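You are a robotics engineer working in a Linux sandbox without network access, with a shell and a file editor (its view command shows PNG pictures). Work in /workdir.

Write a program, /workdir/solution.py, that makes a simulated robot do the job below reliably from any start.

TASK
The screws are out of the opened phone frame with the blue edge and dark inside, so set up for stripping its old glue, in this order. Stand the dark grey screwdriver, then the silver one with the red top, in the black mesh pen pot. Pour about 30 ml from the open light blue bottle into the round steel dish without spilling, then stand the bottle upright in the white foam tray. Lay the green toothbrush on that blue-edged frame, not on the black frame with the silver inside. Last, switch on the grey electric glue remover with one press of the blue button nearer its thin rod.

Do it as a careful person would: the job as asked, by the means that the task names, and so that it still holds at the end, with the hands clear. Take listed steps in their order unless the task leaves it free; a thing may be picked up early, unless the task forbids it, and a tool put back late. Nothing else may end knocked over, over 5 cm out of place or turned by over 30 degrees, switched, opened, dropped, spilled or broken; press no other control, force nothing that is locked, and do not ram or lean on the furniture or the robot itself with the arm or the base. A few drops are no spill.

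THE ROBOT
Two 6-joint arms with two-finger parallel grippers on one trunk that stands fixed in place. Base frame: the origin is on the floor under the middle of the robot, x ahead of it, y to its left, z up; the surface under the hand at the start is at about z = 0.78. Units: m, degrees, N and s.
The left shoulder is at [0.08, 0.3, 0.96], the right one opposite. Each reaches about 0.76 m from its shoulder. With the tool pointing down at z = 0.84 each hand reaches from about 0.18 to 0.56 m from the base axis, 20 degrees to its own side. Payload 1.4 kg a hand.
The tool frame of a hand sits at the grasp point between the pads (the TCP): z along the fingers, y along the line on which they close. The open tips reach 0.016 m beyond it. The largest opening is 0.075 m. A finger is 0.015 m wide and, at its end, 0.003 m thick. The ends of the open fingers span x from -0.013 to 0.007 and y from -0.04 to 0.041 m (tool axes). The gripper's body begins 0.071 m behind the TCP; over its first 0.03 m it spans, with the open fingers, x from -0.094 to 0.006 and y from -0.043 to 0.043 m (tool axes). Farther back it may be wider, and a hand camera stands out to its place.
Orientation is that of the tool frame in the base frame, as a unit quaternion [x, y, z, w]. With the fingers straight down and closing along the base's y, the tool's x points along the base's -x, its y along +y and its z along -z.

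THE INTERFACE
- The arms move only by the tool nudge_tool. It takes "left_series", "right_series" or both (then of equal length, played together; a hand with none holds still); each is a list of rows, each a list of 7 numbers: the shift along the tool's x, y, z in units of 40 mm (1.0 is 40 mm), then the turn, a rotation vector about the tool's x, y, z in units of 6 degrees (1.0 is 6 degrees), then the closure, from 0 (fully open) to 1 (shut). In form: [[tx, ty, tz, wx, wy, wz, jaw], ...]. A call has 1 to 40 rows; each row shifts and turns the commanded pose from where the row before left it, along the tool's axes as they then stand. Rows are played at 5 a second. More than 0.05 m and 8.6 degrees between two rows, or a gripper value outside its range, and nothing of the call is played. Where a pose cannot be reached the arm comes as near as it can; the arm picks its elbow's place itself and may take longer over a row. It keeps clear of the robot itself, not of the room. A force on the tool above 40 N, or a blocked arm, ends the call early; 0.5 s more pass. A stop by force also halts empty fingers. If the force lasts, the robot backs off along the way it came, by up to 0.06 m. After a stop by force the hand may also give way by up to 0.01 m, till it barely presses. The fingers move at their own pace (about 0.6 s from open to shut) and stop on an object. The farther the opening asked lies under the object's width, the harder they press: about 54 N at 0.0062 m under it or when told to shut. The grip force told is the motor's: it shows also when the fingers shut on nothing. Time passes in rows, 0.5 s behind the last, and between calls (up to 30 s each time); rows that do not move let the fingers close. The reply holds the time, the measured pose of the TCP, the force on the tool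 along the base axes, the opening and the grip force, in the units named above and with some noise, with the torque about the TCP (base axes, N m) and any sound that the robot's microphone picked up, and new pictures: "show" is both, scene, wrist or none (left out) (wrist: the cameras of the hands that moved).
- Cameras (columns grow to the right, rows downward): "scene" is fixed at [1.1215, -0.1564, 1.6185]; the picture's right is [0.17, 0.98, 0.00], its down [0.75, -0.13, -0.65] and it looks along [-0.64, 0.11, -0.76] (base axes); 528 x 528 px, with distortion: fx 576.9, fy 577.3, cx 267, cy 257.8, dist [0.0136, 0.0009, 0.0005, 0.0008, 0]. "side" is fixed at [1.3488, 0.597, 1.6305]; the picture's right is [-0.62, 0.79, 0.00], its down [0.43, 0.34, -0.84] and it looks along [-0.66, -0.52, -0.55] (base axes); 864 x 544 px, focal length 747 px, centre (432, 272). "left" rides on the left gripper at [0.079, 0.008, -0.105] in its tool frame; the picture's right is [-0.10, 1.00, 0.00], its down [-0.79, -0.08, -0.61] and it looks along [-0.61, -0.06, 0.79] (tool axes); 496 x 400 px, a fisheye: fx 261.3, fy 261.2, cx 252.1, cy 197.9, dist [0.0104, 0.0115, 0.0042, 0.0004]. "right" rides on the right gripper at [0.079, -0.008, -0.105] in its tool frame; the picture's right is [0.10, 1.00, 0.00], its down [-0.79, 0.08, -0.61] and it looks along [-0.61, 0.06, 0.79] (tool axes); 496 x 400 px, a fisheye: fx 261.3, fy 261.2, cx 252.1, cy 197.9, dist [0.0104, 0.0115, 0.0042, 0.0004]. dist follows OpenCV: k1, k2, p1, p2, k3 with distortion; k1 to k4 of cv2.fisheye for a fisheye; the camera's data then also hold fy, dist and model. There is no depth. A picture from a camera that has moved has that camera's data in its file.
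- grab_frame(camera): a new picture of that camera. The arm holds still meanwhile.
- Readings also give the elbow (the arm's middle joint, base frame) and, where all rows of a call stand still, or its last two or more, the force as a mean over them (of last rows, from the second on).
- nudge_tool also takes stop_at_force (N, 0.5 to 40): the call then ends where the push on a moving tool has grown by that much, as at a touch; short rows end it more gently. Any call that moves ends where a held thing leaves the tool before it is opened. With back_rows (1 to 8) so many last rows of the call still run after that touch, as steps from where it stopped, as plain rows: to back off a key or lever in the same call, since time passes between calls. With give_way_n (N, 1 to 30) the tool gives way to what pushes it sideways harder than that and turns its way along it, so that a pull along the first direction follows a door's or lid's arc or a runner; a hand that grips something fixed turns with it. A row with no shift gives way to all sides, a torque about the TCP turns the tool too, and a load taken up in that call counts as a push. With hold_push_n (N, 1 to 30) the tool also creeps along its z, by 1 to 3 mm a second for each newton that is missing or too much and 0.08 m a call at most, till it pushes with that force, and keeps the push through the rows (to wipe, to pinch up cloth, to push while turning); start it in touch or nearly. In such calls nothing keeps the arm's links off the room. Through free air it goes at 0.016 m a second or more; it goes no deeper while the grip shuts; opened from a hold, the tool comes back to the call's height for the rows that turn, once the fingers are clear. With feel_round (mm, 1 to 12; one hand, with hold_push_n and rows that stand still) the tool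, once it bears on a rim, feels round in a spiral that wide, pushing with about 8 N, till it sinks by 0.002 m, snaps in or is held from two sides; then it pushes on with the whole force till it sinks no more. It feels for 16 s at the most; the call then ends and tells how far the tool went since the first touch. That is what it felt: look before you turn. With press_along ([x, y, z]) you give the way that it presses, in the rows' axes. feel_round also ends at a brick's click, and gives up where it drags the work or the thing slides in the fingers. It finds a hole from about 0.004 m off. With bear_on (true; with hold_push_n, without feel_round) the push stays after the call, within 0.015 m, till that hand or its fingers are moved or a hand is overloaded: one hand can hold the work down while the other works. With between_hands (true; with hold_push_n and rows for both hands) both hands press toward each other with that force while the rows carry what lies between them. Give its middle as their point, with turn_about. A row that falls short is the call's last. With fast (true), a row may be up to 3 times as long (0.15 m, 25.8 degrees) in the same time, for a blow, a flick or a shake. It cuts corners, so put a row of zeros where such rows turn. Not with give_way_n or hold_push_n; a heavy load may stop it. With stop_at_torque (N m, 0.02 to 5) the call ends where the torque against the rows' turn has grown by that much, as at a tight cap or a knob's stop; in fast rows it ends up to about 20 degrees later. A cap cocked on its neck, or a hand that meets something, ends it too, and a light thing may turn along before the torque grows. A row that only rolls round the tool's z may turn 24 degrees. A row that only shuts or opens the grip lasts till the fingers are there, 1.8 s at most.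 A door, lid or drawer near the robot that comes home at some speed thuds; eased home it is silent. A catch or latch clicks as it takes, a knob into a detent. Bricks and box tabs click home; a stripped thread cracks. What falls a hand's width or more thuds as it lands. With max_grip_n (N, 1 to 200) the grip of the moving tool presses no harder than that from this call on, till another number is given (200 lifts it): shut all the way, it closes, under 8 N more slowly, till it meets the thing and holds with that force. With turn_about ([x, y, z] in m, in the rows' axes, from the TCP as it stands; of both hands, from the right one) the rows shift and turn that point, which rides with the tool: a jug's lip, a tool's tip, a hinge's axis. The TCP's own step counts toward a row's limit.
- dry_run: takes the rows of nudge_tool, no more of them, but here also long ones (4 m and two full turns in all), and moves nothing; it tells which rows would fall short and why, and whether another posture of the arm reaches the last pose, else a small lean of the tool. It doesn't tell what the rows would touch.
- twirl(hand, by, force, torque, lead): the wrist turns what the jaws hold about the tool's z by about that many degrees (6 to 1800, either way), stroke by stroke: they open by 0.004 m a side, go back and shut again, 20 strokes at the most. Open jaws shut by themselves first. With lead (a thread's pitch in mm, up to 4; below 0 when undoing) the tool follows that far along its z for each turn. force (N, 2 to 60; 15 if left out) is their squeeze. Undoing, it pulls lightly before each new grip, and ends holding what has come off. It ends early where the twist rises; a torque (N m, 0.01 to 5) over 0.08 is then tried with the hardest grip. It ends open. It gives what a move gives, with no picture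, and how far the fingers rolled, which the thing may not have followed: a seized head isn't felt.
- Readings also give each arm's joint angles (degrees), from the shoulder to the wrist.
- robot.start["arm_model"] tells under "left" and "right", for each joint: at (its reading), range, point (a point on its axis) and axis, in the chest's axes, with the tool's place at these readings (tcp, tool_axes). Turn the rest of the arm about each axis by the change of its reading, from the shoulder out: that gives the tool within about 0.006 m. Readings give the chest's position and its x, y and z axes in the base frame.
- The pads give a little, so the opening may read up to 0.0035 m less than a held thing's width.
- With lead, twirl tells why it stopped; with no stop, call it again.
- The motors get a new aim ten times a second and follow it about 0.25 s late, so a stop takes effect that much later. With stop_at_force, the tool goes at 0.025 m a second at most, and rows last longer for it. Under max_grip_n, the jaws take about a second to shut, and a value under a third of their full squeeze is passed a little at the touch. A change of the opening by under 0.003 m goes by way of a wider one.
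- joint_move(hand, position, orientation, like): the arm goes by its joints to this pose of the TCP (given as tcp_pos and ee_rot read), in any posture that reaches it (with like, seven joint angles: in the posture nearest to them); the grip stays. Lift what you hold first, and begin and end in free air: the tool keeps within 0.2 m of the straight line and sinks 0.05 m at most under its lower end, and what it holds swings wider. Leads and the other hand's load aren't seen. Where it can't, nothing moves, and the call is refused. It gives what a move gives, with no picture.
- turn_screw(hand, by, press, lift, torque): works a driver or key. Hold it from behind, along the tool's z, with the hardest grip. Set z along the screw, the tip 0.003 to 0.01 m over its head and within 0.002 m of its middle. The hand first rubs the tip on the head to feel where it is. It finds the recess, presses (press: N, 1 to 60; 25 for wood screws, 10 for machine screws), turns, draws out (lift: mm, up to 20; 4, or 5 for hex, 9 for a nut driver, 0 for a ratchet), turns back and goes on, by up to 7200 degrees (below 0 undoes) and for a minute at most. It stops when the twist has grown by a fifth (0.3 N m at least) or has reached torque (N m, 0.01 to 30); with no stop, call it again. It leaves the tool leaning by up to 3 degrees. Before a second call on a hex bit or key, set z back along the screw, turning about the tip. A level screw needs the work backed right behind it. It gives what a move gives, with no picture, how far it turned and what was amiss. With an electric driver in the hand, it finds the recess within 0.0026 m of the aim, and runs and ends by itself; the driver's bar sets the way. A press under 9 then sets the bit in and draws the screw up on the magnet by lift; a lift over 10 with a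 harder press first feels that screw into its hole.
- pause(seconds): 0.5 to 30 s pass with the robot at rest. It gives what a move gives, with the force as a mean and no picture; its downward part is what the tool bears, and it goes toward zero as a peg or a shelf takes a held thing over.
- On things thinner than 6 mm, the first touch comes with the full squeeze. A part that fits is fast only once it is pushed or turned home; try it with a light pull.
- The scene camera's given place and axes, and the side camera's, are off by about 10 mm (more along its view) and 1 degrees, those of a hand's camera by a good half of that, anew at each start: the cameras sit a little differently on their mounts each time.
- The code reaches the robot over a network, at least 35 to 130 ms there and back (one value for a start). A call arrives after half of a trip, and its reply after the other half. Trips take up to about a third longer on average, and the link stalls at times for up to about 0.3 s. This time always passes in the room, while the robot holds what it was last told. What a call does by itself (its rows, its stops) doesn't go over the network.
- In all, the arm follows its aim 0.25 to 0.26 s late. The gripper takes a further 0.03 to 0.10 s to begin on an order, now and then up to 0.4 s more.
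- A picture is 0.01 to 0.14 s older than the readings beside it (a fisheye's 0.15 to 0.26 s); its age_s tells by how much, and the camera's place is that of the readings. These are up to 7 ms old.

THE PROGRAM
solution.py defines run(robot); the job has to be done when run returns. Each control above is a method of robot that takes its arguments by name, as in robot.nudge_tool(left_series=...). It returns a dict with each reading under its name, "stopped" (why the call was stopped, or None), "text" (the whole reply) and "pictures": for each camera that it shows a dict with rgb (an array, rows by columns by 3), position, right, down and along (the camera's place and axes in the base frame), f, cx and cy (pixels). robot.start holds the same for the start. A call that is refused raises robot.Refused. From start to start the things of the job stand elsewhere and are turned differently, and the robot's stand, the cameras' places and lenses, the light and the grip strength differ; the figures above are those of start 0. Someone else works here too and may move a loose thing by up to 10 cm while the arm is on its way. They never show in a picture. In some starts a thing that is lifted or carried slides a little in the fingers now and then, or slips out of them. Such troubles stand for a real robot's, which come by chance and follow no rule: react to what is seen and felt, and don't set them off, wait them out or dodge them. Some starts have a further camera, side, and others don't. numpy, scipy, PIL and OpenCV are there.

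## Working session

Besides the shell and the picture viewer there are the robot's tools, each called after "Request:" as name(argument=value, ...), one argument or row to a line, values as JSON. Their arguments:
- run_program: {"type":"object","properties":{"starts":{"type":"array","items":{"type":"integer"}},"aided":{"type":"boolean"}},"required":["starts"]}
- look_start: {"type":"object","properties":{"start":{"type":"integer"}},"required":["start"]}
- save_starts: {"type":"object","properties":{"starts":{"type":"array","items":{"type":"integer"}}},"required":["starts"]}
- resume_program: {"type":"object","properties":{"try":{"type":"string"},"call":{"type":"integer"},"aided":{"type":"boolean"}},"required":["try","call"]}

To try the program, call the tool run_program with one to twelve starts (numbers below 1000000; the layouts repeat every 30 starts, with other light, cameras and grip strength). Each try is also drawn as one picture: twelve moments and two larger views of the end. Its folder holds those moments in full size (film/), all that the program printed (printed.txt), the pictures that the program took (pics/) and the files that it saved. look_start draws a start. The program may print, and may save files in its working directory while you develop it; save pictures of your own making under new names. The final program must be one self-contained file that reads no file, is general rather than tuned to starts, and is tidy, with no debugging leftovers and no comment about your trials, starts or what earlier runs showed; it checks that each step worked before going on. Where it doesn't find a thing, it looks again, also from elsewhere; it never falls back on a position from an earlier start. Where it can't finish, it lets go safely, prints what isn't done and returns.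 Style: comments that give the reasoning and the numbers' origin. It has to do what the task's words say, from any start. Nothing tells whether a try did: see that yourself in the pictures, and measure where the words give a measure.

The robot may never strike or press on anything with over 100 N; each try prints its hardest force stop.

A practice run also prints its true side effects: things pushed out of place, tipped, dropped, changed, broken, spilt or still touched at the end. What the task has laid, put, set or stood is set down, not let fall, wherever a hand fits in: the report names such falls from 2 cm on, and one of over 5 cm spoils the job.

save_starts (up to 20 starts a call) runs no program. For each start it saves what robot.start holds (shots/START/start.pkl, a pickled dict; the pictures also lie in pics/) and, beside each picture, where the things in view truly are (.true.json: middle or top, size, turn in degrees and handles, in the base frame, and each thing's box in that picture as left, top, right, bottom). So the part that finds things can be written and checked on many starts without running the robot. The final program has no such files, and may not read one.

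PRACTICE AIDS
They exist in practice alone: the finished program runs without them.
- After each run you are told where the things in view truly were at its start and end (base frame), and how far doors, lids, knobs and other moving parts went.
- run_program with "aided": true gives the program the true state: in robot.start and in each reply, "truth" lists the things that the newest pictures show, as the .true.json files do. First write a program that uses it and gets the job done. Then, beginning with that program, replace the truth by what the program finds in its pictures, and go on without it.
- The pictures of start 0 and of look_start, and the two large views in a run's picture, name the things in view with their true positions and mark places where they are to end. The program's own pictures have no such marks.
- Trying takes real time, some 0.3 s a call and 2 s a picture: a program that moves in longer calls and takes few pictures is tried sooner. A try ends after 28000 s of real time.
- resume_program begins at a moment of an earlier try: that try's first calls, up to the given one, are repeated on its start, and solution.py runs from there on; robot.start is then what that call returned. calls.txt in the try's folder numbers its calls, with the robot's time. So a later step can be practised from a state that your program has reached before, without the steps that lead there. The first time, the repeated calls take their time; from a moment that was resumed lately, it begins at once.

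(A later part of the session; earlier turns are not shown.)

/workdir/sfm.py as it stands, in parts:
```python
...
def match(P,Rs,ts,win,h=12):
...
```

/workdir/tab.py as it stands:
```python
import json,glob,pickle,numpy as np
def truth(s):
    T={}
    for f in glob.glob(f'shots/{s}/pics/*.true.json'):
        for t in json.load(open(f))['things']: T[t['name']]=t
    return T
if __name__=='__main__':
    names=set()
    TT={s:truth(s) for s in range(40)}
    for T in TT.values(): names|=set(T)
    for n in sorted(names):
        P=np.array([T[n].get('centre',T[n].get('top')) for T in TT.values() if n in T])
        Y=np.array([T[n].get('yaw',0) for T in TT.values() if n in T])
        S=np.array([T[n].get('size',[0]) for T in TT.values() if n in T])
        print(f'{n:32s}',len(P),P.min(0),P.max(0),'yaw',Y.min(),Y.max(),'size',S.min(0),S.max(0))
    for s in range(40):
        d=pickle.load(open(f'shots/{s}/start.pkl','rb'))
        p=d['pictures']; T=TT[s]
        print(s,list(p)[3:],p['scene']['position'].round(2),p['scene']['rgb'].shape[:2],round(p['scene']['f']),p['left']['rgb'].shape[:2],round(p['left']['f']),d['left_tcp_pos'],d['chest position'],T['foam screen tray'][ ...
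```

```bash
cd /workdir; cat src/h_hands.py
```

```text
# ---------------------------------------------------------------------------
# Finding, taking and putting down
# ---------------------------------------------------------------------------

class Handler(Cell):
    SURE = 0.68                            # things score 0.8 and more in close pictures, and others under 0.6
    EXTENT = (0.05, -0.9), (0.9, 0.7)      # the part of the bench that the arms can reach
    ROOMY = 0.33                           # a plan with this merit leaves the fingers some 6 mm

    def __init__(self, robot):
        super().__init__(robot)
        self.places = {}   # model -> its pose, as last seen
        self.potted = {}   # screwdriver -> its pose from the pot's foot
        self.random = np.random.default_rng(0)

    # -- finding

    def remember(self, model, frame):
        self.places[model] = frame
        if model.tube:
            self.room.note_tube(model.name, frame[:2, 3], *model.tube)
        for driver, inside in self.potted.items():
            self.room.shapes[driver.name] = carried(pose(position=self.places[POT][:3, 3]) @ inside, driver.shape)

    def take_stock(self):
        views = self.survey.views
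        tops = {level: TopView(views, level, *self.EXTENT) for level in {model.level for model in THINGS}}
        for model in THINGS:
            for _, frame in model.find(views, tops[model.level])[:1]:
                self.remember(model, frame)

    def guesses(self, model):
        """Where to look for a thing: where it was last, then what new and ever wider looks suggest."""
        if model in self.places:
            yield self.places[model]
        for wider in (0, 3):
            known = len(self.survey.views)
            for arm in self.arms.values():
                if wider and not arm.thing:
                    self.look_round(arm, wider)
                self.park(arm)
            views = self.watch() + self.survey.views[known:]
            for score, frame in model.find(views, TopView(views, model.level, *self.EXTENT))[:2]:
                note("guess", model, score, frame)  #D
                if score > 0.45:
                    yield frame

    @staticmethod
    def nearby(model, guess, views):
        """The best score and pose at the guess, or else within 0.2 m of it."""
        best = model.refit(guess, views, 0.003)
        if best[0] < 0.8:
            top = TopView(views, model.level, guess[:2, 3] - 0.2, guess[:2, 3] + 0.2)
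            best = max([best, *model.find(views, top)], key=lambda fit: fit[0])
        return best

    def locate(self, model):
        """Where a thing is now, from two new close pictures; they are returned too."""
        for guess in self.guesses(model):
            for _ in range(3):
                middle = apply(guess, model.shape[:, :3]).mean(0)
                if model.tube:
                    self.room.tubes["guess"] = guess[:2, 3], *model.tube
                views = []
                for slant in model.slants:
                    views.append(self.peek(middle, slant, far=0.25 if model in (POT, BOTTLE) else 0.19, avoid=views))
                self.room.tubes.pop("guess", None)
                score, frame = self.nearby(model, guess, views)
                note("locate", model, score, frame, views)  #D
                if score > self.SURE and apart(frame, guess) < 0.02:
                    self.remember(model, frame)
                    return frame, views
                # It has been moved, perhaps between the two pictures.
                score, guess = self.nearby(model, guess, views[-1:] + self.watch())
                note("moved?", model, score, guess)  #D
                if score < 0.6:
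                    break
                self.remember(model, guess)
        raise Setback(f"the {model.name} is not to be found")

    def still_there(self, model, views):
        score, frame = model.refit(self.places[model], views, 0.003)
        note("there?", model, score, drift(frame, self.places[model]), views)  #D
        return score > 0.57 and drift(frame, self.places[model]) < 0.009

    def free_places(self, model):
        """Resting poses on the bare bench, with 25 mm of room all round."""
        top = TopView(self.watch(), 0.0, *self.EXTENT)
        parts, _ = ndimage.label(likeness(top.tones, BARE) * top.tones[..., 3] < 0.5)
        bare = (parts == 0) | (np.bincount(parts.ravel())[parts] < 12)   # specks of dirt do not count
        room = ndimage.distance_transform_edt(bare, sampling=top.CELL).astype(np.float32)
        cells = top.grid[::12, ::12][room[::12, ::12] > 0.025]
        cell, yaw = combinations(np.arange(len(cells)), np.arange(16) * np.pi / 8)
        places = model.lying(*cells[cell, :2].T, yaw)
        if len(places):
            places = places[(top.sample(room, apply(places, model.shape[:, :3])) - model.shape[:, 3]).min(1) > 0.02]
        return self.random.permutation(places)

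    # -- planning

    def best_of(self, merit, bounds):
        """The random search can get stuck, so it starts anew while the plan is tight."""
        results = [optimise(merit, bounds, self.random)]
        while len(results) < 4 and -5 < max(value for value, _ in results) < 0.55:
            results.append(optimise(merit, bounds, self.random))
        return max(results, key=lambda result: result[0])

    def plan_grasp(self, model, grasp, frames, ways, opening):
        """How to take a thing so that these ways go best too: the merit, the arm and its pose.

        The thing may lie at any one of `frames`; the one that is best is returned last.
        """
        options, count = [], 1 + len(grasp.bounds)
        bounds = [(0, len(frames) - 0.01), *grasp.bounds] + [bound for _, more in ways for bound in more]
        for arm in self.arms.values():
            def merit(numbers):
                frame = frames[numbers[0].astype(int)]
                tool = grasp.tools(frame, *numbers[1:count])
                return fetching_merit(arm, model, frame, tool, opening, ways, numbers[count:])
            value, numbers = self.best_of(merit, bounds)
            note("plan", model, arm.side, value, numbers)  #D
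            frame = frames[int(numbers[0])]
            options.append((value, arm, grasp.tools(frame, *numbers[1:count]), frame))
        return max(options, key=lambda option: option[0])

    def plan_way(self, arm, way):
        """The best numbers for a way, with the thing as it lies in the hand."""
        value, numbers = self.best_of(lambda numbers: carrying_merit(arm, arm.thing, arm.hold, [way], numbers), way[1])
        note("way", arm.thing, arm.side, value, numbers)  #D
        if value < 0.05:
            raise Setback(f"the {arm.thing.name} cannot get there as it is held")
        return numbers

    def turning_plan(self, model, frame, ways, opening):
        """How to lay a screwdriver on a free place from which it gets into the pot more easily."""
        places = self.free_places(model)
        if not len(places):
            return 0, None, None, None
        grasps = [(arm, TURNING_GRASPS[model].tools(frame, tilt, flip))
                  for arm in self.arms.values() for tilt in (-0.3, 0, 0.3, 0.55) for flip in (0, 1)]
        merits = np.array([fetching_merit(arm, model, frame, np.tile(tool, (len(places), 1, 1)), opening,
                                          [onto_bench(places)], [np.arange(len(places))]) for arm, tool in grasps])
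        easy = merits.max(0) >= min(0.7, merits.max() - 0.1)
        second, _, _, place = self.plan_grasp(model, GRASPS[model], places[easy], ways, GRASPS[model].width + 0.018)
        merits = merits[:, drift(places, place).argmin()]
        return min(merits.max(), second), *grasps[merits.argmax()], place

    # -- taking

    def fetch(self, model, ways, may_turn=False):
        """Find a thing and take it in a way that suits what is to follow; returns the arm."""
        frame, views = self.locate(model)
        for arm in self.arms.values():
            self.park(arm)
        grasp = GRASPS[model]
        merit, arm, tool, _ = self.plan_grasp(model, grasp, frame[None], ways, grasp.fingers(frame, views)[0])
        if may_turn and merit < self.ROOMY:
            turning = TURNING_GRASPS[model]
            better, turner, first, place = self.turning_plan(model, frame, ways, turning.fingers(frame, views)[0])
            if better > merit + 0.1:
                self.take(turner, first, model, turning, views)
                self.remember(model, self.deliver(turner, lambda _: onto_bench(place[None])))
                return self.fetch(model, ways)
        if merit < 0.1:
            raise Setback(f"no hand can take the {model.name} to its place")
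        self.take(arm, tool, model, grasp, views)
        return arm

    def take(self, arm, tool, model, grasp, views):
        """Grasp a thing that has just been located in these views, and lift it."""
        frame = self.places[model]
        opening, aside = grasp.fingers(frame, views)
        hold = inverse(tool) @ frame
        self.park(arm.other)
        arm.opening = max(opening, 0.05)
        arm.travel(tool @ shift(z=-0.06))
        view = arm.look()
        score, seen = model.refit(frame, [view])
        note("hover", model, score, seen, drift(seen, frame), view)  #D
        if score < 0.6 or drift(seen, frame) > 0.012:
            raise Setback(f"the {model.name} is no longer where it was")
        # This picture is taken in nearly the posture of the grasp, so it has the last word sideways.
        across = tool[:3, 1] * ((seen @ inverse(hold) - tool)[:3, 3] @ tool[:3, 1])
        tool = pose(position=across + aside * frame[:3, 1]) @ tool
        arm.opening = opening
        arm.line(tool @ shift(z=-0.025))
        arm.settle(tool @ shift(z=-0.02), 0.002)
        miss = arm.settle(tool)
        note("down", model, miss, arm.tool)  #D
        if miss > 0.005:
            raise Setback(f"something is in the way of the fingers at the {model.name}")
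        arm.grip(0.0)
        note("shut", model, arm.width)  #D
        if not grasp.width - 0.0055 < arm.width < grasp.width + 0.004:   # the pads give by up to 3.5 mm
            raise Setback(f"the fingers did not close on the {model.name}")
        # The pads centre the thing and square it, so only its place between them is in question.
        actual = inverse(arm.tool) @ frame
        swing = turn("y", rotvec(actual @ inverse(hold))[1])
        arm.carry(model, pose((swing @ hold)[:3, :3], actual[:3, 3] * [1, 0, 1]))
        self.room.tubes.pop(model.name, None)
        arm.line(shift(z=0.075 if model is BOTTLE else 0.04) @ arm.tool, GENTLE)
        self.check_hold(arm, arm.look())

    def check_hold(self, arm, view):
        """Make sure that the thing is still in the hand; returns whether it lies there as before."""
        model = arm.thing
        note("hold", model, arm.width, view, arm.hold)  #D
        if arm.width < 0.003:
            raise Setback(f"the {model.name} has slipped out of the fingers")
        return True

    # -- putting down

    def approach(self, arm, way_to, target):
        """Bring the held thing to where its way to the target begins; returns that way and its numbers.

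        On the way there the target may be moved or the thing may slide, so both are looked at again.
        """
        confirmed = target is None
        for _ in range(5):
            way = way_to(self.places.get(target))
            self.park(arm.other)
            numbers = self.plan_way(arm, way)
            entry = way[0](*numbers)[0] @ inverse(arm.hold)
            arm.travel(entry)
            arm.settle(entry, 0.003)
            view = arm.look()
            if not self.check_hold(arm, view):
                continue
            if confirmed or self.still_there(target, [view, *self.watch()]):
                return way[0], numbers
            before = self.places[target]
            confirmed = drift(self.locate(target)[0], before) < 0.005   # then the arm only hid it
        raise Setback(f"the {arm.thing.name} cannot be lined up with its place")

    def deliver(self, arm, way_to, target=None):
        """Put the held thing down and withdraw; returns the pose in which it was let go."""
        model = arm.thing
        frames, numbers = self.approach(arm, way_to, target)
        run = frames(*numbers) @ inverse(arm.hold)
        arm.line(blend(run[-1], run[0], 0.008 / apart(run[-1], run[0])), GENTLE)
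        miss = arm.settle(run[-1], 0.0015)
        view = arm.look()  #D
        note("put", model, miss, arm.width, view)  #D
        if target: self.still_there(target, [view, *self.watch()])  #D
        if miss > 0.012:
            raise Setback(f"the {model.name} met something on its way down")
        arm.grip(release_width(model))
        arm.carry(None)
        for tool in withdrawal(model, run):
            arm.line(tool, GENTLE)
        return frames(*numbers)[-1]

    def recover(self):
        """After a setback: put down whatever is held, on a free place, and take both hands away."""
        for arm in self.arms.values():
            model = arm.thing
            if model and arm.width < 0.003:
                # It has slipped out, and is somewhere below the hand. It gets a wide berth till it is found.
                frame = arm.tool @ arm.hold
                self.places[model] = model.lying(*frame[:2, 3], heading(frame))
                if model.tube:
                    self.room.tubes[model.name] = frame[:2, 3], model.tube[0] + 0.03, model.tube[1], 1.0
                arm.carry(None)
            elif not model and arm.width < FULL_OPEN - 0.01:
                arm.grip(arm.width + 0.01)
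            if arm.tool[2, 3] < BENCH + 0.13:
                try:
                    arm.line(shift(z=0.04 if arm.thing else 0.01) @ arm.tool @ shift(z=0 if arm.thing else -0.04), GENTLE)
                except Setback:
                    pass   # the way to the rest pose is planned from wherever the hand is
            self.park(arm)
        for arm in self.arms.values():
            model = arm.thing
            if model:
                way = onto_bench(np.array([self.places[model], *self.free_places(model)]))
                self.remember(model, self.deliver(arm, lambda _: way))
                self.park(arm)
```

```bash
cd /workdir; cat src/i_job.py src/z_dev.py src/z_res.py build.sh off.py
```

```text
# ---------------------------------------------------------------------------
# The job
# ---------------------------------------------------------------------------

class Job(Handler):
    WANTED = 30.0   # ml
    # Near the horizontal, one more degree tips out a wedge of the bottle's inside: 32 mm wide
    # and from 22 to 122 mm behind the lip, which makes 4 ml. At other tilts it is less.
    FLOW = 4.0
    FIRST_TILT = 80.0   # degrees; even a full bottle has given less than 20 ml by then

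    def __init__(self, robot):
        super().__init__(robot)
        self.released = {}     # model -> the pose in which it was let go at its place
        self.gauge = None
        self.poured, self.tilted = 0.0, None   # ml in the dish; the bottle's greatest tilt so far
        self.clicked, self.dark_display = False, None

    def settle_in(self, model, target, way_to, seen, may_turn=False):
        """Bring a thing to its place, unless it is there already, and see that it is."""
        if model in self.released and seen():
            return
        arm = next((arm for arm in self.arms.values() if arm.thing is model), None)
        arm = arm or self.fetch(model, [way_to(self.locate(target)[0])], may_turn)
        self.released[model] = self.deliver(arm, way_to, target)
        if model.tube:
            self.remember(model, self.released[model])
        if not seen():
            raise Setback(f"the {model.name} is not to be seen at the {target.name}")

    # -- the screwdrivers

    def in_pot(self, model):
        """Whether a screwdriver's cap shows at the pot's rim, as it does when the tip is on the floor."""
        views = []
        for slant in (0.0, 0.4, 0.4):
            views.append(self.peek(self.places[POT][:3, 3] + 0.08 * UP, slant, avoid=views))
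            _, pot = self.nearby(POT, self.places[POT], views[-1:])

            def frames(direction, lean, back):
                return standing(pot, model, direction, lean, 0 * lean, back, 0 * lean)
            score, numbers = optimise(lambda numbers: POTTED[model].score(frames(*numbers), views[-1:]),
                                      [(-np.pi, np.pi), (0.2, 0.72), (0.02, 0.037)], self.random)
            note("in pot", model, score, numbers, pot, views[-1])  #D
            if score > 0.75:   # a cap that is merely out of sight scores up to 0.7
                self.potted[model] = pose(position=-pot[:3, 3]) @ frames(*numbers)
                self.remember(POT, self.places[POT])
                break
        return model in self.potted

    def stand_driver(self, model):
        self.settle_in(model, POT, lambda pot: into_pot(pot, model), lambda: self.in_pot(model), may_turn=True)

    # -- the bottle

    def measure(self, arm):
        """The millilitres in the dish, seen past the bottle from always the same place."""
        for _ in range(3):
            dish = self.places[DISH]
            lookout = self.gauge and pose(position=dish[:3, 3]) @ self.gauge.lookout
            if not (self.gauge and self.gauge.camera == arm.side and arm.slack(arm.chain.backward(lookout)) > 0.03
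                    and arm.gap(arm.chain.backward(lookout)) > -0.02):
                # Refraction shifts the floor's picture the more, the lower the camera looks in.
                self.gauge, lookout = None, self.viewpoint([arm], dish[:3, 3] + 0.01 * UP, 0.92, 0.08, far=0.17)[1]
            arm.travel(lookout)
            arm.settle(lookout, 0.002)
            view = arm.look()
            self.check_hold(arm, view)
            if self.still_there(DISH, [view]):
                self.gauge = self.gauge or Gauge(view, dish, self.poured)
                amount, match = self.gauge.read(view, dish)
                note("gauge", self.tilted, amount, match, dish)  #D
                return amount
            self.locate(DISH)
        raise Setback("the inside of the dish cannot be seen")

    def tip(self, arm, frames, numbers, aim):
        """Tilt the bottle to `aim` degrees, wait for the flow to end, and tilt it back."""
        def sweep(start, end, pace):
            tilts = np.linspace(start, end, 2 + int(abs(end - start) / 4))[1:]
            arm.drive(arm.chain.backward(frames(*numbers, tilts) @ inverse(arm.hold)), pace)

        def tilt():
            return np.degrees(np.arccos((arm.tool @ arm.hold)[2, 2]))

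        # The soft joints are up to 2 degrees off their command, so the last bit is crept up on.
        command = aim - 3
        try:
            sweep(ENTRY_TILT, 70, GENTLE)
            sweep(70, command, CREEP)
            while tilt() < aim - 0.25 and command < aim + 4:
                step = np.clip(0.8 * (aim - tilt()), 0.3, 1.5)
                sweep(command, command + step, CREEP)
                command += step
            arm.send([arm.aim] * 25)   # the flow dies away within 5 s
            note("tipped", aim, command, tilt(), apply(arm.tool @ arm.hold, BOTTLE_LIP[None] * UP)[0] - self.places[DISH][:3, 3], arm.look())  #D
        finally:
            reached = tilt()
            if self.poured:   # a reckoning, which stands only if the dish has to be gauged from a new place
                self.poured += self.FLOW * max(reached - self.tilted, 0)
            self.tilted = max(reached, self.tilted or 0)
            sweep(reached, ENTRY_TILT, GENTLE)

    def pour(self):
        """Tilt the bottle a little farther each time, and measure what is in the dish in between."""
        ways = [over_dish(self.locate(DISH)[0]), into_tray(self.locate(TRAY)[0])]
        arm = self.fetch(BOTTLE, ways)
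        for _ in range(12):
            self.poured = self.measure(arm)
            missing = self.WANTED - self.poured
            if missing < 2.5:
                print(f"The dish holds about {self.poured:.0f} ml.")
                return
            # No step can give more than is missing; a long one is cut short for safety.
            step = missing / self.FLOW * (0.8 if missing > 10 else 1.0)
            self.tip(arm, *self.approach(arm, over_dish, DISH), self.tilted + step if self.tilted else self.FIRST_TILT)
            if self.tilted > 115:
                break
        raise Setback(f"the bottle gives no more than {self.poured:.0f} ml")

    def rests(self, model, target, look, reach):
        """Whether a thing is seen with that look, no farther than `reach` from the target's middle."""
        views = []
        for slant in (*look.slants[::-1], 0.4):
            guess = self.released[model]
            views.append(self.peek(apply(guess, model.shape[:, :3]).mean(0), slant, avoid=views))
            score, frame = self.nearby(look, look.lying(*guess[:2, 3], heading(guess)), views[-2:])
            _, place = self.nearby(target, self.places[target], views[-2:])
            offset = (inverse(place) @ frame)[:2, 3]
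            note("rests", model, score, frame, _, place, offset, views[-1])  #D
            if score > self.SURE and (abs(offset) < reach).all():
                return True
        return False

    def stand_bottle(self):
        # The tray's floor is 170 by 80 mm and the bottle 37 mm wide.
        self.settle_in(BOTTLE, TRAY, into_tray, lambda: self.rests(BOTTLE, TRAY, STOOD_BOTTLE, (0.065, 0.024)))

    # -- the toothbrush and the glue remover

    def lay_toothbrush(self):
        # The frame is 150 by 72 mm.
        self.settle_in(TOOTHBRUSH, FRAME, onto_frame, lambda: self.rests(TOOTHBRUSH, FRAME, LAID_BRUSH, (0.04, 0.025)))

    def display(self):
        """The glue remover's pose, and how brightly the letters stand out on the display between its buttons."""
        frame, views = self.locate(REMOVER)
        points = apply(frame, spots(np.linspace(-0.031, -0.011, 30), np.linspace(-0.003, 0.003, 8), 0.0265)[:, :3])
        glow = np.mean([np.diff(np.percentile(view.sample(view.smooth, points)[:, 1], [10, 90])) for view in views])
        note("display", glow)  #D
        return frame, glow

    def press(self, frame):
        """Press the power button with the shut fingertips; returns whether it clicked."""
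        def tools(spin, pitch, roll):
            slanted = turn("z", spin) @ turn("y", pitch) @ turn("x", roll) @ DOWN
            # The lowest part of the fingertips (10 by 6 mm) is to meet the button's middle, 28 mm up.
            low = np.clip(-10 * slanted[..., 2, :2], -1, 1) * [0.005, 0.003]
            return pose(position=frame[:3, 3] + 0.028 * UP) @ slanted @ shift(-0.001 - low[..., 0], -low[..., 1], -TIP)

        options = []
        for arm in self.arms.values():
            self.park(arm)
        for arm in self.arms.values():
            def merit(numbers):
                run = shift(z=np.array([0.05, -0.003])) @ tools(*numbers)[:, None]
                return arm.merit([(run, 0.0, NOTHING, ())]) - 0.5 * np.hypot(*numbers[1:])
            value, numbers = self.best_of(merit, [(-np.pi, np.pi), (-0.5, 0.5), (-0.3, 0.3)])
            note("plan", arm.side, value, numbers)  #D
            options.append((value, arm, tools(*numbers)))
        value, arm, tool = max(options, key=lambda option: option[0])
        if value < 0:
            raise Setback("no hand can reach the power button")
        arm.opening = 0.05
        arm.travel(shift(z=0.05) @ tool)
        view = arm.look()
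        score, seen = REMOVER.refit(frame, [view])
        note("hover", REMOVER, score, seen, drift(seen, frame), view)  #D
        if score < 0.6 or drift(seen, frame) > 0.008:
            raise Setback("the glue remover is no longer where it was")
        tool = pose(position=(seen - frame)[:3, 3] / 2) @ tool
        arm.grip(0.0)
        arm.line(shift(z=0.02) @ tool, GENTLE)
        arm.settle(shift(z=0.012) @ tool, 0.002)
        arm.settle(shift(z=0.006) @ tool)
        # Down in small steps, never back, so that there is one press only. The soft joints
        # give about 1 mm for each newton, so even the last step presses with under 15 N.
        start = arm.aim
        for depth in np.arange(0.002, 0.025, 0.002):
            arm.send([shift(z=-depth) @ start])
            note("press", depth, (arm.tool - tool)[:3, 3], arm.reply[arm.side + "_ft_force"])  #D
            if "click" in arm.reply.get("heard", ""):
                self.clicked = True
                break
        arm.line(shift(z=0.05) @ tool, GENTLE)

    def switch_on(self):
        """One press only: a second one would switch it off again."""
        frame, glow = self.display()
        self.dark_display = self.dark_display or glow
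        if not self.clicked and glow < 1.5 * self.dark_display:
            self.press(frame)
            _, glow = self.display()
        if not self.clicked and glow < 1.5 * self.dark_display:
            raise Setback("the power button gave no click and the display is still dim")

    # -- the whole

    def work(self, todo):
        """Do the steps in their order. After a setback a step begins again, from what is then seen."""
        setbacks = 0
        while todo and setbacks < 5:
            task, step = todo[0]
            try:
                if setbacks:
                    self.recover()
                else: check(self, str(len(STEPS) - len(todo)))  #D
                step(self)
                print("Done:", task)
                todo, setbacks = todo[1:], 0
            except (Setback, self.robot.Refused) as trouble:
                print(f"Could not {task}: {trouble}.")
                note("SETBACK", trouble)  #D
                setbacks += 1
        try:
            self.recover()
        except (Setback, self.robot.Refused) as trouble:
            print(f"The hands could not be cleared: {trouble}.")
        for task, _ in todo:
            print("Not done:", task)


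STEPS = [("get to know the bench", Job.get_bearings),
         ("find the things", Job.take_stock),
         ("stand the dark grey screwdriver in the pen pot", lambda job: job.stand_driver(GREY_DRIVER)),
         ("stand the silver screwdriver in the pen pot", lambda job: job.stand_driver(SILVER_DRIVER)),
         ("pour 30 ml into the steel dish", Job.pour),
         ("stand the bottle in the foam tray", Job.stand_bottle),
         ("lay the toothbrush on the blue-edged frame", Job.lay_toothbrush),
         ("switch on the glue remover", Job.switch_on)]


def run(robot):
    Job(robot).work(STEPS)

import pickle, time, traceback, io, sys, glob
JOB=[];FIX=[np.eye(4)]
TRUE={'dark grey screwdriver':'grey precision screwdriver','silver screwdriver':'silver precision screwdriver','green toothbrush':'cleaning toothbrush','light blue bottle':'alcohol bottle','pen pot':'pen pot','steel dish':'steel screw dish','blue-edged phone frame':'blue phone frame','glue remover':'glue remover power button'}
CENTRE={'dark grey screwdriver':[-.0065,0,0],'silver screwdriver':[.0645,0,0],'green toothbrush':[0,0,0],'light blue bottle':[0,0,.061]}
def tie(job):
    pairs=[(job.robot.truth[TRUE[m.name]]['centre'][:2],f[:2,3]) for m,f in job.places.items() if m in(POT,DISH,FRAME,REMOVER,BOTTLE,TOOTHBRUSH) and TRUE[m.name] in job.robot.truth]
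    pairs=[p for p in pairs if np.linalg.norm(p[0]-p[1])<.035]
    if len(pairs)>2:
        a,b=np.array(pairs).swapaxes(0,1);A,B=(a-a.mean(0))@[1,1j],(b-b.mean(0))@[1,1j];R=turn('z',np.angle((B*A.conj()).sum()))
        FIX[0]=shift(*b.mean(0))@R@shift(*-a.mean(0));P('   [tie]',show(FIX[0]),(1000*(apply(FIX[0],np.c_[a,0*a[:,0]])[:,:2]-b)).round(0).tolist())
class Rec:
    def __init__(s,robot): s.robot=robot;s.start=robot.start;s.Refused=robot.Refused;s.log=[('start',{},robot.start)];s.truth={};s.held=np.zeros(4);s.base=0;s.see(robot.start)
    def see(s,r):
        T=[t for t in r.get('truth',None) or [] if 'centre' in t];names=[t['name'] for t in T]
        for t in T:
            if any(w in t['name'] for w in('band','swivel','pick','pin','phone screw','board','battery','leg','rod')) or t['name']=='phone': continue
            o=s.truth.setdefault(t['name'],t);held=None
            if JOB:
                for arm in JOB[0].arms.values():
                    if arm.thing and TRUE[arm.thing.name]==t['name']: held=arm
            if held and held.side+'_tcp_pos' in r:
                tool=JOB[0].survey.correct(held.side,pose(Rotation.from_quat(r[held.side+'_ee_rot']).as_matrix(),r[held.side+'_tcp_pos']))
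                th=tool@held.hold;c=apply(FIX[0],np.array([t['centre']]))[0];mid=CENTRE[held.thing.name]
                e=1000*(apply(inverse(tool),c[None])[0]-apply(held.hold,np.array([mid]))[0])
                tilt=np.degrees(np.arccos(th[2,2])) if held.thing is BOTTLE else np.degrees(np.arcsin(abs(th[2,0])))
                now=np.r_[e,t.get('tilt',0)-tilt]
                if abs(now-s.held).max()>2.5 or 'pictures' in r and r['pictures']: P('   [held]',s.base+len(s.log)-1,'err',e.round(0),'tilt',t.get('tilt'),'%.1f'%tilt,'w',r[held.side+'_grip_width']);s.held=now
                s.truth[t['name']]=t
            elif not held and np.linalg.norm(np.subtract(o['centre'],t['centre']))>.004:
                P('   [truth]',t['name'],o['centre'],'->',t['centre'],t.get('yaw'),t.get('tilt'),'call',s.base+len(s.log)-1);s.truth[t['name']]=t
    def __getattr__(s,n):
        def f(**k):
            r=getattr(s.robot,n)(**k);s.log.append((n,k,r));s.see(r)
            if r.get('stopped') or any('sound' in key or 'heard' in key for key in r): P('   [call %d]'%(s.base+len(s.log)-1),r.get('stopped'),{key:v for key,v in r.items() if 'sound' in key or 'heard' in key})
            return r
        return f
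    def save(s): pickle.dump(s.log,open('log.pkl','wb'))
np.set_printoptions(suppress=True,precision=3,linewidth=200)
F=open('out.txt','w');NV=[0];REC=[None]
def P(*a): print(*a,file=F,flush=True)
def show(a):
    if isinstance(a,Model): return a.name
    if isinstance(a,View):
        NV[0]+=1;cv2.imwrite('v%03d.png'%NV[0],a.lens['rgb'][...,::-1]);pickle.dump((a.camera,a.lens,a.told_tool,a.tool,a.frame,None),open('v%03d.pkl'%NV[0],'wb'));return '<v%03d %s>'%(NV[0],a.camera)
    if isinstance(a,list) and a and isinstance(a[0],View): return ' '.join(map(show,a))
    if isinstance(a,np.ndarray) and a.shape==(4,4): return '(%.1f %.1f %.1f |%.0f)'%(*(1000*a[:3,3]),np.degrees(heading(a)))
    if isinstance(a,(float,np.floating)): return '%.4f'%a
    return str(a)
T0=time.time()
def note(*a): P('%4d %4.0f %4.0f'%(REC[0].base+len(REC[0].log)-1,time.process_time(),time.time()-T0) if REC[0] else '',*map(show,a))
def _view(t):
    cam,lens,tt,tool,frame,wob,us=t;v=View(cam,lens);v.told_tool,v.tool,v.frame,v.wobble=tt,tool,frame,wob;v.usable=us.astype(np.float32);v.tones[...,3]=v.usable;v.bench*=v.usable;v.ground*=v.usable;return v
class Pk(pickle.Pickler):
    def persistent_id(s,o):
        if isinstance(o,Rec): return 'robot'
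        if isinstance(o,Model): return [k for k,v in globals().items() if v is o][0]
        if (isinstance(o,type) or o is _view) and globals().get(o.__name__) is o and o.__module__==Rec.__module__: return o.__name__
    def reducer_override(s,o):
        if type(o) is View: return _view,((o.camera,o.lens,o.told_tool,o.tool,o.frame,o.wobble,o.usable.astype(np.uint8)),)
        return NotImplemented
def load(path,robot):
    class Un(pickle.Unpickler):
        def persistent_load(s,k): return robot if k=='robot' else globals()[k]
    n,job=Un(open(path,'rb')).load()
    if robot is not None: robot.base=n
    return job
def check(job,name):
    if name in '01': return
    if not JOB: JOB.append(job);tie(job)
    n=job.robot.base+len(job.robot.log)-1;Pk(open('ck_%s.pkl'%name,'wb')).dump((n,job));P('== checkpoint',name,'call',n)
exp=run
def run(robot):
    robot=REC[0]=Rec(robot)
    try: exp(robot)
    except Exception: P(traceback.format_exc()); print('EXC')
    finally: robot.save()
def exp(robot):
    job=load('/workdir/runs/020_start5/ck_4.pkl',robot)
    for m in (BOTTLE,):
        job.room.tubes.pop(m.name,None)
        views=job.survey.views
        job.remember(m,m.find(views,TopView(views,m.level,*job.EXTENT))[0][1]); note(m,job.places[m])
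    job.work(STEPS[4:])
#!/bin/bash
cd /workdir
if [ -n "$1" ]; then cat src/[a-y]_*.py src/z_dev.py src/$1.py > solution.py; else cat src/[a-y]_*.py | grep -v '#D$' > solution.py; fi
python3 -m py_compile solution.py
"""offline: from off import * ; ck(path) -> job ; replay(dir, tail) runs the tail's exp on the recorded log"""
import rp,sys,os,pickle,traceback,numpy as np
G={'__name__':'offline'}
rp.code(G);os.makedirs('/tmp/off',exist_ok=True);os.chdir('/tmp/off')
exec(compile(open('/workdir/src/z_dev.py').read(),'z_dev','exec'),G);G['F']=sys.stdout;os.chdir('/workdir')
_show=G['show']
G['show']=lambda a:'<view>' if isinstance(a,G['View']) else _show(a)
G['check']=lambda *a:None
globals().update({k:v for k,v in G.items() if not k.startswith('__')})
def ck(path): return G['load'](path,None)
def V(d,n): return rp.mk(pickle.load(open(f'{d}/v{n:03d}.pkl','rb')),G)
def replay(d,tail):
    """returns the locals of every frame at the end"""
    exec(compile(open(f'/workdir/src/{tail}.py').read(),tail,'exec'),G)
    r=G['REC'][0]=G['Rec'](rp.Replay(d))
    try: G['exp'](r)
    except BaseException as e:
        print('stopped:',repr(e));tb=e.__traceback__;out={}
        while tb: out[tb.tb_frame.f_code.co_name]=tb.tb_frame.f_locals;tb=tb.tb_next
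        return out
```

```bash
cd /workdir; cat t_false.py; cat o0.txt o1.txt | python3 -c "
import sys,re,collections
d=collections.defaultdict(list)
for l in sys.stdin:
    m=re.match(r'(.*?) (\d\.\d\d) (\S+) (\d+) (.*)',l)
    if m: d[m[1]].append((float(m[2]),m[3],m[4],m[5]))
for k,v in d.items():
    print(k)
    for x in sorted(v,reverse=True)[:6]: print('   ',*x)
"; ps aux | grep t_false | head -3
```

```text
from t_all import *
import re
for d in sys.argv[1:]:
    s=int(d.split('start')[1]);seen=[]
    for l in open(d+'/out.txt'):
        m=re.search(r'locate (.*?) (0\.\d+) \((\S+) (\S+) .*<v(\d+) \w+> <v(\d+)',l)
        if not m: continue
        c=np.array([float(m[3]),float(m[4])])/1000
        if any(np.linalg.norm(c-o)<.03 for o in seen): continue
        seen.append(c);vs=[V(d,int(m[5])),V(d,int(m[6]))]
        tops={lv:TopView(vs,lv,c-.2,c+.2) for lv in (.007,.028)}
        for mod in THINGS:
            r=[(a,f) for a,f in mod.find(vs,tops[mod.level]) if np.linalg.norm(f[:2,3]-true(mod,s))>.045]
            if r and r[0][0]>.62: print(mod.name,'%.2f'%r[0][0],d[5:],m[5],show(r[0][1]),R(mod,r[0][1],vs),flush=True)
dark grey screwdriver
    0.92 023_start5 009 (389.9 344.6 786.8 |-113) [0.83, 0.98, 1.0, 0.92, 0.99, 0.96, 0.77, 1.0]
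    0.92 023_start15 023 (493.3 -113.3 786.8 |20) [0.88, 0.97, 0.93, 0.86, 0.93, 0.98, 0.82, 1.0]
    0.8 021_start5 001 (416.7 -176.6 786.8 |3) [0.72, 0.93, 0.6, 0.72, 0.86, 0.96, 0.79, 0.99]
    0.79 023_start5 037 (438.9 43.3 786.8 |-123) [0.73, 0.97, 0.63, 0.94, 0.87, 0.98, 0.5, 0.99]
    0.77 023_start2 001 (525.9 218.7 786.8 |139) [0.83, 0.72, 0.59, 0.87, 0.68, 0.8, 0.79, 0.99]
    0.74 023_start2 078 (396.7 -280.9 786.8 |-174) [0.96, 0.94, 0.5, 0.97, 0.8, 0.97, 0.66, 0.5]
silver screwdriver
    0.73 023_start5 077 (507.2 -138.1 788.5 |154) [0.73, 0.65, 0.87, 0.58, 0.59, 0.83, 0.79, 0.92]
    0.72 023_start5 001 (530.2 -96.4 788.5 |143) [0.63, 0.9, 0.6, 0.58, 0.76, 0.75, 0.78, 0.97]
    0.72 023_start2 093 (375.1 -105.9 788.5 |53) [0.74, 0.5, 0.88, 0.98, 0.5, 0.65, 0.85, 0.96]
    0.72 021_start5 005 (534.5 -171.3 788.5 |147) [0.73, 0.5, 0.77, 0.73, 0.5, 0.96, 0.9, 0.99]
    0.7 023_start5 037 (503.6 -137.7 788.5 |153) [0.62, 0.6, 0.89, 0.59, 0.62, 0.98, 0.57, 0.99]
    0.7 023_start15 011 (238.7 -323.2 788.5 |-70) [0.71, 0.63, 0.65, 0.59, 0.59, 0.9, 0.69, 0.97]
pen pot
    0.83 023_start2 018 (516.5 441.8 780.0 |0) [0.7, 0.86, 0.86, 0.8, 0.97]
    0.79 023_start1 018 (379.8 450.8 780.0 |0) [0.66, 0.96, 0.7, 0.72, 0.98]
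    0.78 023_start15 023 (461.7 0.4 780.0 |0) [0.82, 0.89, 0.76, 0.58, 0.98]
    0.78 021_start5 005 (469.6 -92.6 780.0 |0) [0.69, 0.81, 0.66, 0.87, 0.94]
    0.77 023_start2 031 (459.6 -113.9 780.0 |0) [0.85, 0.94, 0.49, 0.82, 0.95]
    0.77 023_start15 011 (382.7 -307.5 780.0 |0) [0.75, 0.95, 0.58, 0.7, 0.99]
light blue bottle
    0.86 021_start5 013 (620.3 -318.1 780.0 |0) [0.97, 0.95, 0.99, 0.54, 0.93, 0.97]
    0.8 021_start5 003 (669.5 -68.7 780.0 |0) [0.82, 0.72, 0.89, 0.69, 0.82, 0.88]
    0.77 023_start2 078 (388.4 -72.8 780.0 |0) [0.79, 0.73, 0.85, 0.59, 0.8, 0.9]
    0.75 023_start5 009 (554.0 475.6 780.0 |0) [0.73, 0.62, 0.84, 0.56, 0.93, 0.96]
    0.74 023_start5 077 (406.5 -73.9 780.0 |0) [0.75, 0.57, 0.74, 0.74, 0.77, 0.95]
    0.73 023_start15 051 (700.7 -115.7 780.0 |0) [0.72, 0.57, 0.95, 0.51, 0.91, 0.98]
steel dish
    0.95 023_start15 051 (450.4 -23.9 780.0 |0) [0.98, 0.9, 0.97, 0.98]
    0.87 021_start5 005 (536.5 -455.2 780.0 |0) [0.93, 0.72, 0.94, 0.96]
    0.86 023_start5 079 (318.6 256.5 780.0 |0) [0.98, 0.87, 0.88, 0.74]
    0.82 023_start5 024 (723.1 224.8 780.0 |0) [0.91, 0.86, 0.83, 0.69]
    0.8 021_start5 003 (718.7 -310.1 780.0 |0) [1.0, 0.85, 0.71, 0.71]
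    0.78 023_start1 031 (760.8 191.9 780.0 |0) [1.0, 0.8, 0.68, 0.69]
white foam tray
    0.91 023_start15 064 (692.6 -413.7 780.0 |-128) [0.83, 0.86, 0.99, 0.98]
    0.79 023_start2 033 (708.7 -326.3 780.0 |-93) [0.85, 0.71, 0.84, 0.77]
    0.76 023_start15 051 (592.6 -258.6 780.0 |13) [0.68, 0.61, 0.93, 0.89]
    0.75 023_start1 035 (700.3 -310.7 780.0 |-92) [0.76, 0.67, 0.82, 0.76]
    0.75 023_start1 031 (770.0 210.8 780.0 |97) [0.77, 0.5, 1.0, 0.94]
    0.72 023_start2 003 (604.2 257.4 780.0 |-122) [0.7, 0.58, 0.93, 0.75]
blue-edged phone frame
    0.74 023_start2 093 (432.2 -365.3 780.0 |144) [0.76, 0.59, 0.98, 0.97, 0.59]
    0.71 023_start2 080 (559.6 368.1 780.0 |-165) [0.89, 0.35, 0.97, 0.96, 0.84]
    0.71 023_start1 018 (701.4 503.6 780.0 |29) [0.71, 0.5, 0.89, 0.67, 0.97]
    0.69 023_start2 018 (709.0 472.8 780.0 |56) [0.81, 0.41, 0.96, 0.87, 0.68]
    0.68 023_start15 051 (540.7 -283.2 780.0 |96) [0.62, 0.79, 0.96, 0.56, 0.61]
    0.66 023_start2 033 (631.4 -107.2 780.0 |-15) [0.64, 0.67, 0.76, 0.93, 0.46]
glue remover
    0.77 023_start2 078 (407.1 -188.9 780.0 |178) [0.96, 0.82, 0.88, 0.45, 0.97, 0.78]
    0.75 023_start1 031 (776.2 391.3 780.0 |59) [0.93, 0.9, 0.49, 0.59, 0.94, 0.93]
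    0.73 023_start5 024 (640.7 291.8 780.0 |-15) [0.69, 0.83, 0.6, 0.96, 0.69, 0.71]
    0.72 023_start2 093 (407.4 -190.5 780.0 |-180) [0.93, 0.88, 0.88, 0.6, 0.49, 0.74]
    0.71 023_start15 051 (620.9 -303.1 780.0 |-50) [0.73, 0.69, 0.74, 0.97, 0.53, 0.75]
    0.7 023_start2 018 (669.1 253.4 780.0 |-10) [0.67, 0.67, 0.67, 0.95, 0.66, 0.64]
green toothbrush
    0.78 023_start15 051 (492.8 -303.3 786.0 |77) [0.74, 0.98, 0.8, 0.94, 0.5, 0.96]
    0.76 023_start2 003 (557.8 162.6 786.0 |124) [0.76, 0.91, 0.9, 0.71, 0.5, 0.99]
    0.72 023_start5 092 (456.8 -67.3 786.0 |-32) [0.97, 0.96, 0.5, 0.78, 0.5, 0.98]
    0.7 023_start2 001 (552.4 177.1 786.0 |-72) [0.71, 0.95, 0.5, 0.9, 0.5, 0.91]
    0.7 023_start15 003 (518.5 -170.0 786.0 |79) [0.49, 0.94, 0.76, 0.89, 0.86, 0.5]
    0.62 023_start2 093 (433.4 -68.3 786.0 |-43) [0.64, 0.86, 0.5, 0.5, 0.5, 0.98]
agent     6296  0.0  0.0   4320  2632 ?        S    21:18   0:00 grep t_false
```

```bash
cd /workdir; cat t_all.py | head -40; cat sheet.py; python3 - <<'E'
import tab
for s in (5,15):
    T=tab.truth(s)
    print(s)
    for k,v in (T.items() if isinstance(T,dict) else [(t['name'],t) for t in T]):
        if 'centre' in v: print('  ',k,v['centre'],v.get('size'))
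E
```

```text
from off import *
import tab,glob,time,sys
R=lambda m,f,vs:[round(float(m.rate(q,f[None],vs)[0]),2) for q in m.patches]
NAME={GREY_DRIVER:('grey precision screwdriver',0),SILVER_DRIVER:('silver precision screwdriver',-.069),TOOTHBRUSH:('cleaning toothbrush',0),POT:('pen pot',0),BOTTLE:('alcohol bottle',0),DISH:('steel screw dish',0),TRAY:('foam screen tray',0),FRAME:('blue phone frame',0),REMOVER:('glue remover power button',0)}
def true(m,s):
    T=tab.truth(s%30 if s>39 else s);n,o=NAME[m]
    if n not in T: t=T['electric glue remover'];o=.033
    else: t=T[n]
    y=np.radians(t.get('yaw',0));return np.array(t.get('centre',t.get('top')))[:2]+o*np.array([np.cos(y),np.sin(y)])
def sets():
    for s in(0,9,23): yield s,rp.views(f'runs/012_start{s}',G)
    for s in(13,19): yield s,rp.views(f'runs/010_start{s}',G)
    for p in sorted(glob.glob('runs/02[3-9]_start*/ck_2.pkl')): yield int(p.split('start')[1].split('/')[0]),ck(p).survey.views
if __name__=='__main__':
  ms=[globals()[n] for n in sys.argv[2:]] or THINGS
  for s,vs in sets():
    if sys.argv[1]=='scene': vs=vs[:1]
    if sys.argv[1]=='fixed': vs=[v for v in vs if v.tool is None]
    tops={l:TopView(vs,l,*Job.EXTENT) for l in {m.level for m in ms}};o=[]
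    for m in ms:
        t0=time.time();r=m.find(vs,tops[m.level]);c=true(m,s)
        good=[a for a,f in r if np.linalg.norm(f[:2,3]-c)<.04];bad=[a for a,f in r if np.linalg.norm(f[:2,3]-c)>=.04]
        o.append('%s %.2f/%.2f%s %.0fs'%(m.name[:6],max(good,default=0),max(bad,default=0),'!!' if max(good,default=0)<=max(bad,default=0) else '',time.time()-t0))
    print(s,' | '.join(o),flush=True)
import sys,cv2,numpy as np
d=sys.argv[1];ims=[]
for a in sys.argv[3:]:
    im=cv2.imread(f'{d}/v{int(a):03d}.png' if a.isdigit() else f'{d}/{a}');im=cv2.resize(im,None,fx=400/im.shape[0],fy=400/im.shape[0],interpolation=cv2.INTER_AREA)
    o=np.zeros((400,496,3),np.uint8);w=im.shape[1];im=im[:,max(0,(w-496)//2):][:,:496];o[:,:im.shape[1]]=im;cv2.putText(o,a,(5,20),0,.6,(0,255,255),2);ims.append(o)
n=int(sys.argv[2])
while len(ims)%n: ims.append(0*ims[0])
cv2.imwrite('view/s.png',np.vstack([np.hstack(ims[i:i+n]) for i in range(0,len(ims),n)]))
5
   grey precision screwdriver [0.395, 0.214, 0.787] [0.107, 0.014, 0.014]
   pen pot [0.401, 0.098, 0.829] [0.08, 0.08, 0.098]
   silver precision screwdriver [0.486, 0.312, 0.786] [0.128, 0.011, 0.011]
   alcohol bottle [0.637, -0.267, 0.841] [0.037, 0.037, 0.123]
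   steel screw dish [0.61, -0.131, 0.792] [0.092, 0.09, 0.025]
   cleaning toothbrush [0.528, 0.218, 0.786] [0.188, 0.019, 0.011]
   blue phone frame [0.448, -0.08, 0.786] [0.075, 0.162, 0.009]
   glue remover power button [0.454, -0.171, 0.807] None
   black phone frame [0.433, -0.344, 0.784] [0.081, 0.153, 0.009]
   glue remover speed button [0.413, -0.173, 0.807] None
   contact cleaner can [0.446, -0.447, 0.896] [0.066, 0.066, 0.231]
   electric glue remover [0.421, -0.173, 0.794] [0.104, 0.031, 0.024]
   peeled screen film [0.511, -0.263, 0.78] None
   screen glue tube [0.517, 0.366, 0.79] [0.144, 0.042, 0.02]
   grey screwdriver swivel top [0.429, 0.165, 0.789] None
15
   grey precision screwdriver [0.395, -0.163, 0.787] [0.107, 0.014, 0.014]
   pen pot [0.296, -0.272, 0.829] [0.08, 0.08, 0.098]
   silver precision screwdriver [0.528, -0.158, 0.786] [0.128, 0.011, 0.011]
   alcohol bottle [0.252, -0.626, 0.841] [0.037, 0.037, 0.123]
   steel screw dish [0.332, -0.573, 0.792] [0.092, 0.09, 0.025]
   cleaning toothbrush [0.492, -0.255, 0.786] [0.188, 0.019, 0.011]
   blue phone frame [0.224, -0.406, 0.786] [0.075, 0.162, 0.009]
   work mat [0.225, -0.424, 0.781] [0.21, 0.176, 0.002]
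   grey screwdriver swivel top [0.385, -0.222, 0.789] None
   electric glue remover [0.139, -0.449, 0.793] [0.104, 0.031, 0.024]
   glue remover rod [0.216, -0.517, 0.794] None
   tweezers spring leg [0.353, -0.489, 0.785] None
   steel tweezers [0.356, -0.488, 0.781] [0.157, 0.011, 0.002]
   orange rubber band [0.43, -0.437, 0.781] None
```

```bash
cd /workdir; python3 sheet.py runs/023_start15 3 51 52 64 65 >/dev/null; cp view/s.png view/s1.png; python3 sheet.py runs/023_start5 2 79 80 24 25; grep -n "truth\]" runs/023_start15/out.txt | head -20;  python3 -c "
from off import *
import tab
for s in (5,15):
  print([ (k) for k in tab.truth(s)])
"
```

```text
7:   [truth] pen pot [0.296, -0.272, 0.829] -> [0.382, -0.291, 0.832] -13.0 4 call 49
8:   [truth] pen pot [0.382, -0.291, 0.832] -> [0.385, -0.3, 0.829] 2.0 0 call 50
['grey precision screwdriver', 'pen pot', 'silver precision screwdriver', 'alcohol bottle', 'steel screw dish', 'foam screen tray', 'cleaning toothbrush', 'blue phone frame', 'glue remover power button', 'black phone frame', 'glue remover speed button', 'contact cleaner can', 'electric glue remover', 'peeled screen film', 'screen glue tube', 'grey screwdriver swivel top']
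['grey precision screwdriver', 'pen pot', 'silver precision screwdriver', 'alcohol bottle', 'steel screw dish', 'foam screen tray', 'cleaning toothbrush', 'blue phone frame', 'work mat', 'grey screwdriver swivel top', 'electric glue remover', 'glue remover rod', 'tweezers spring leg', 'steel tweezers', 'orange rubber band']
```

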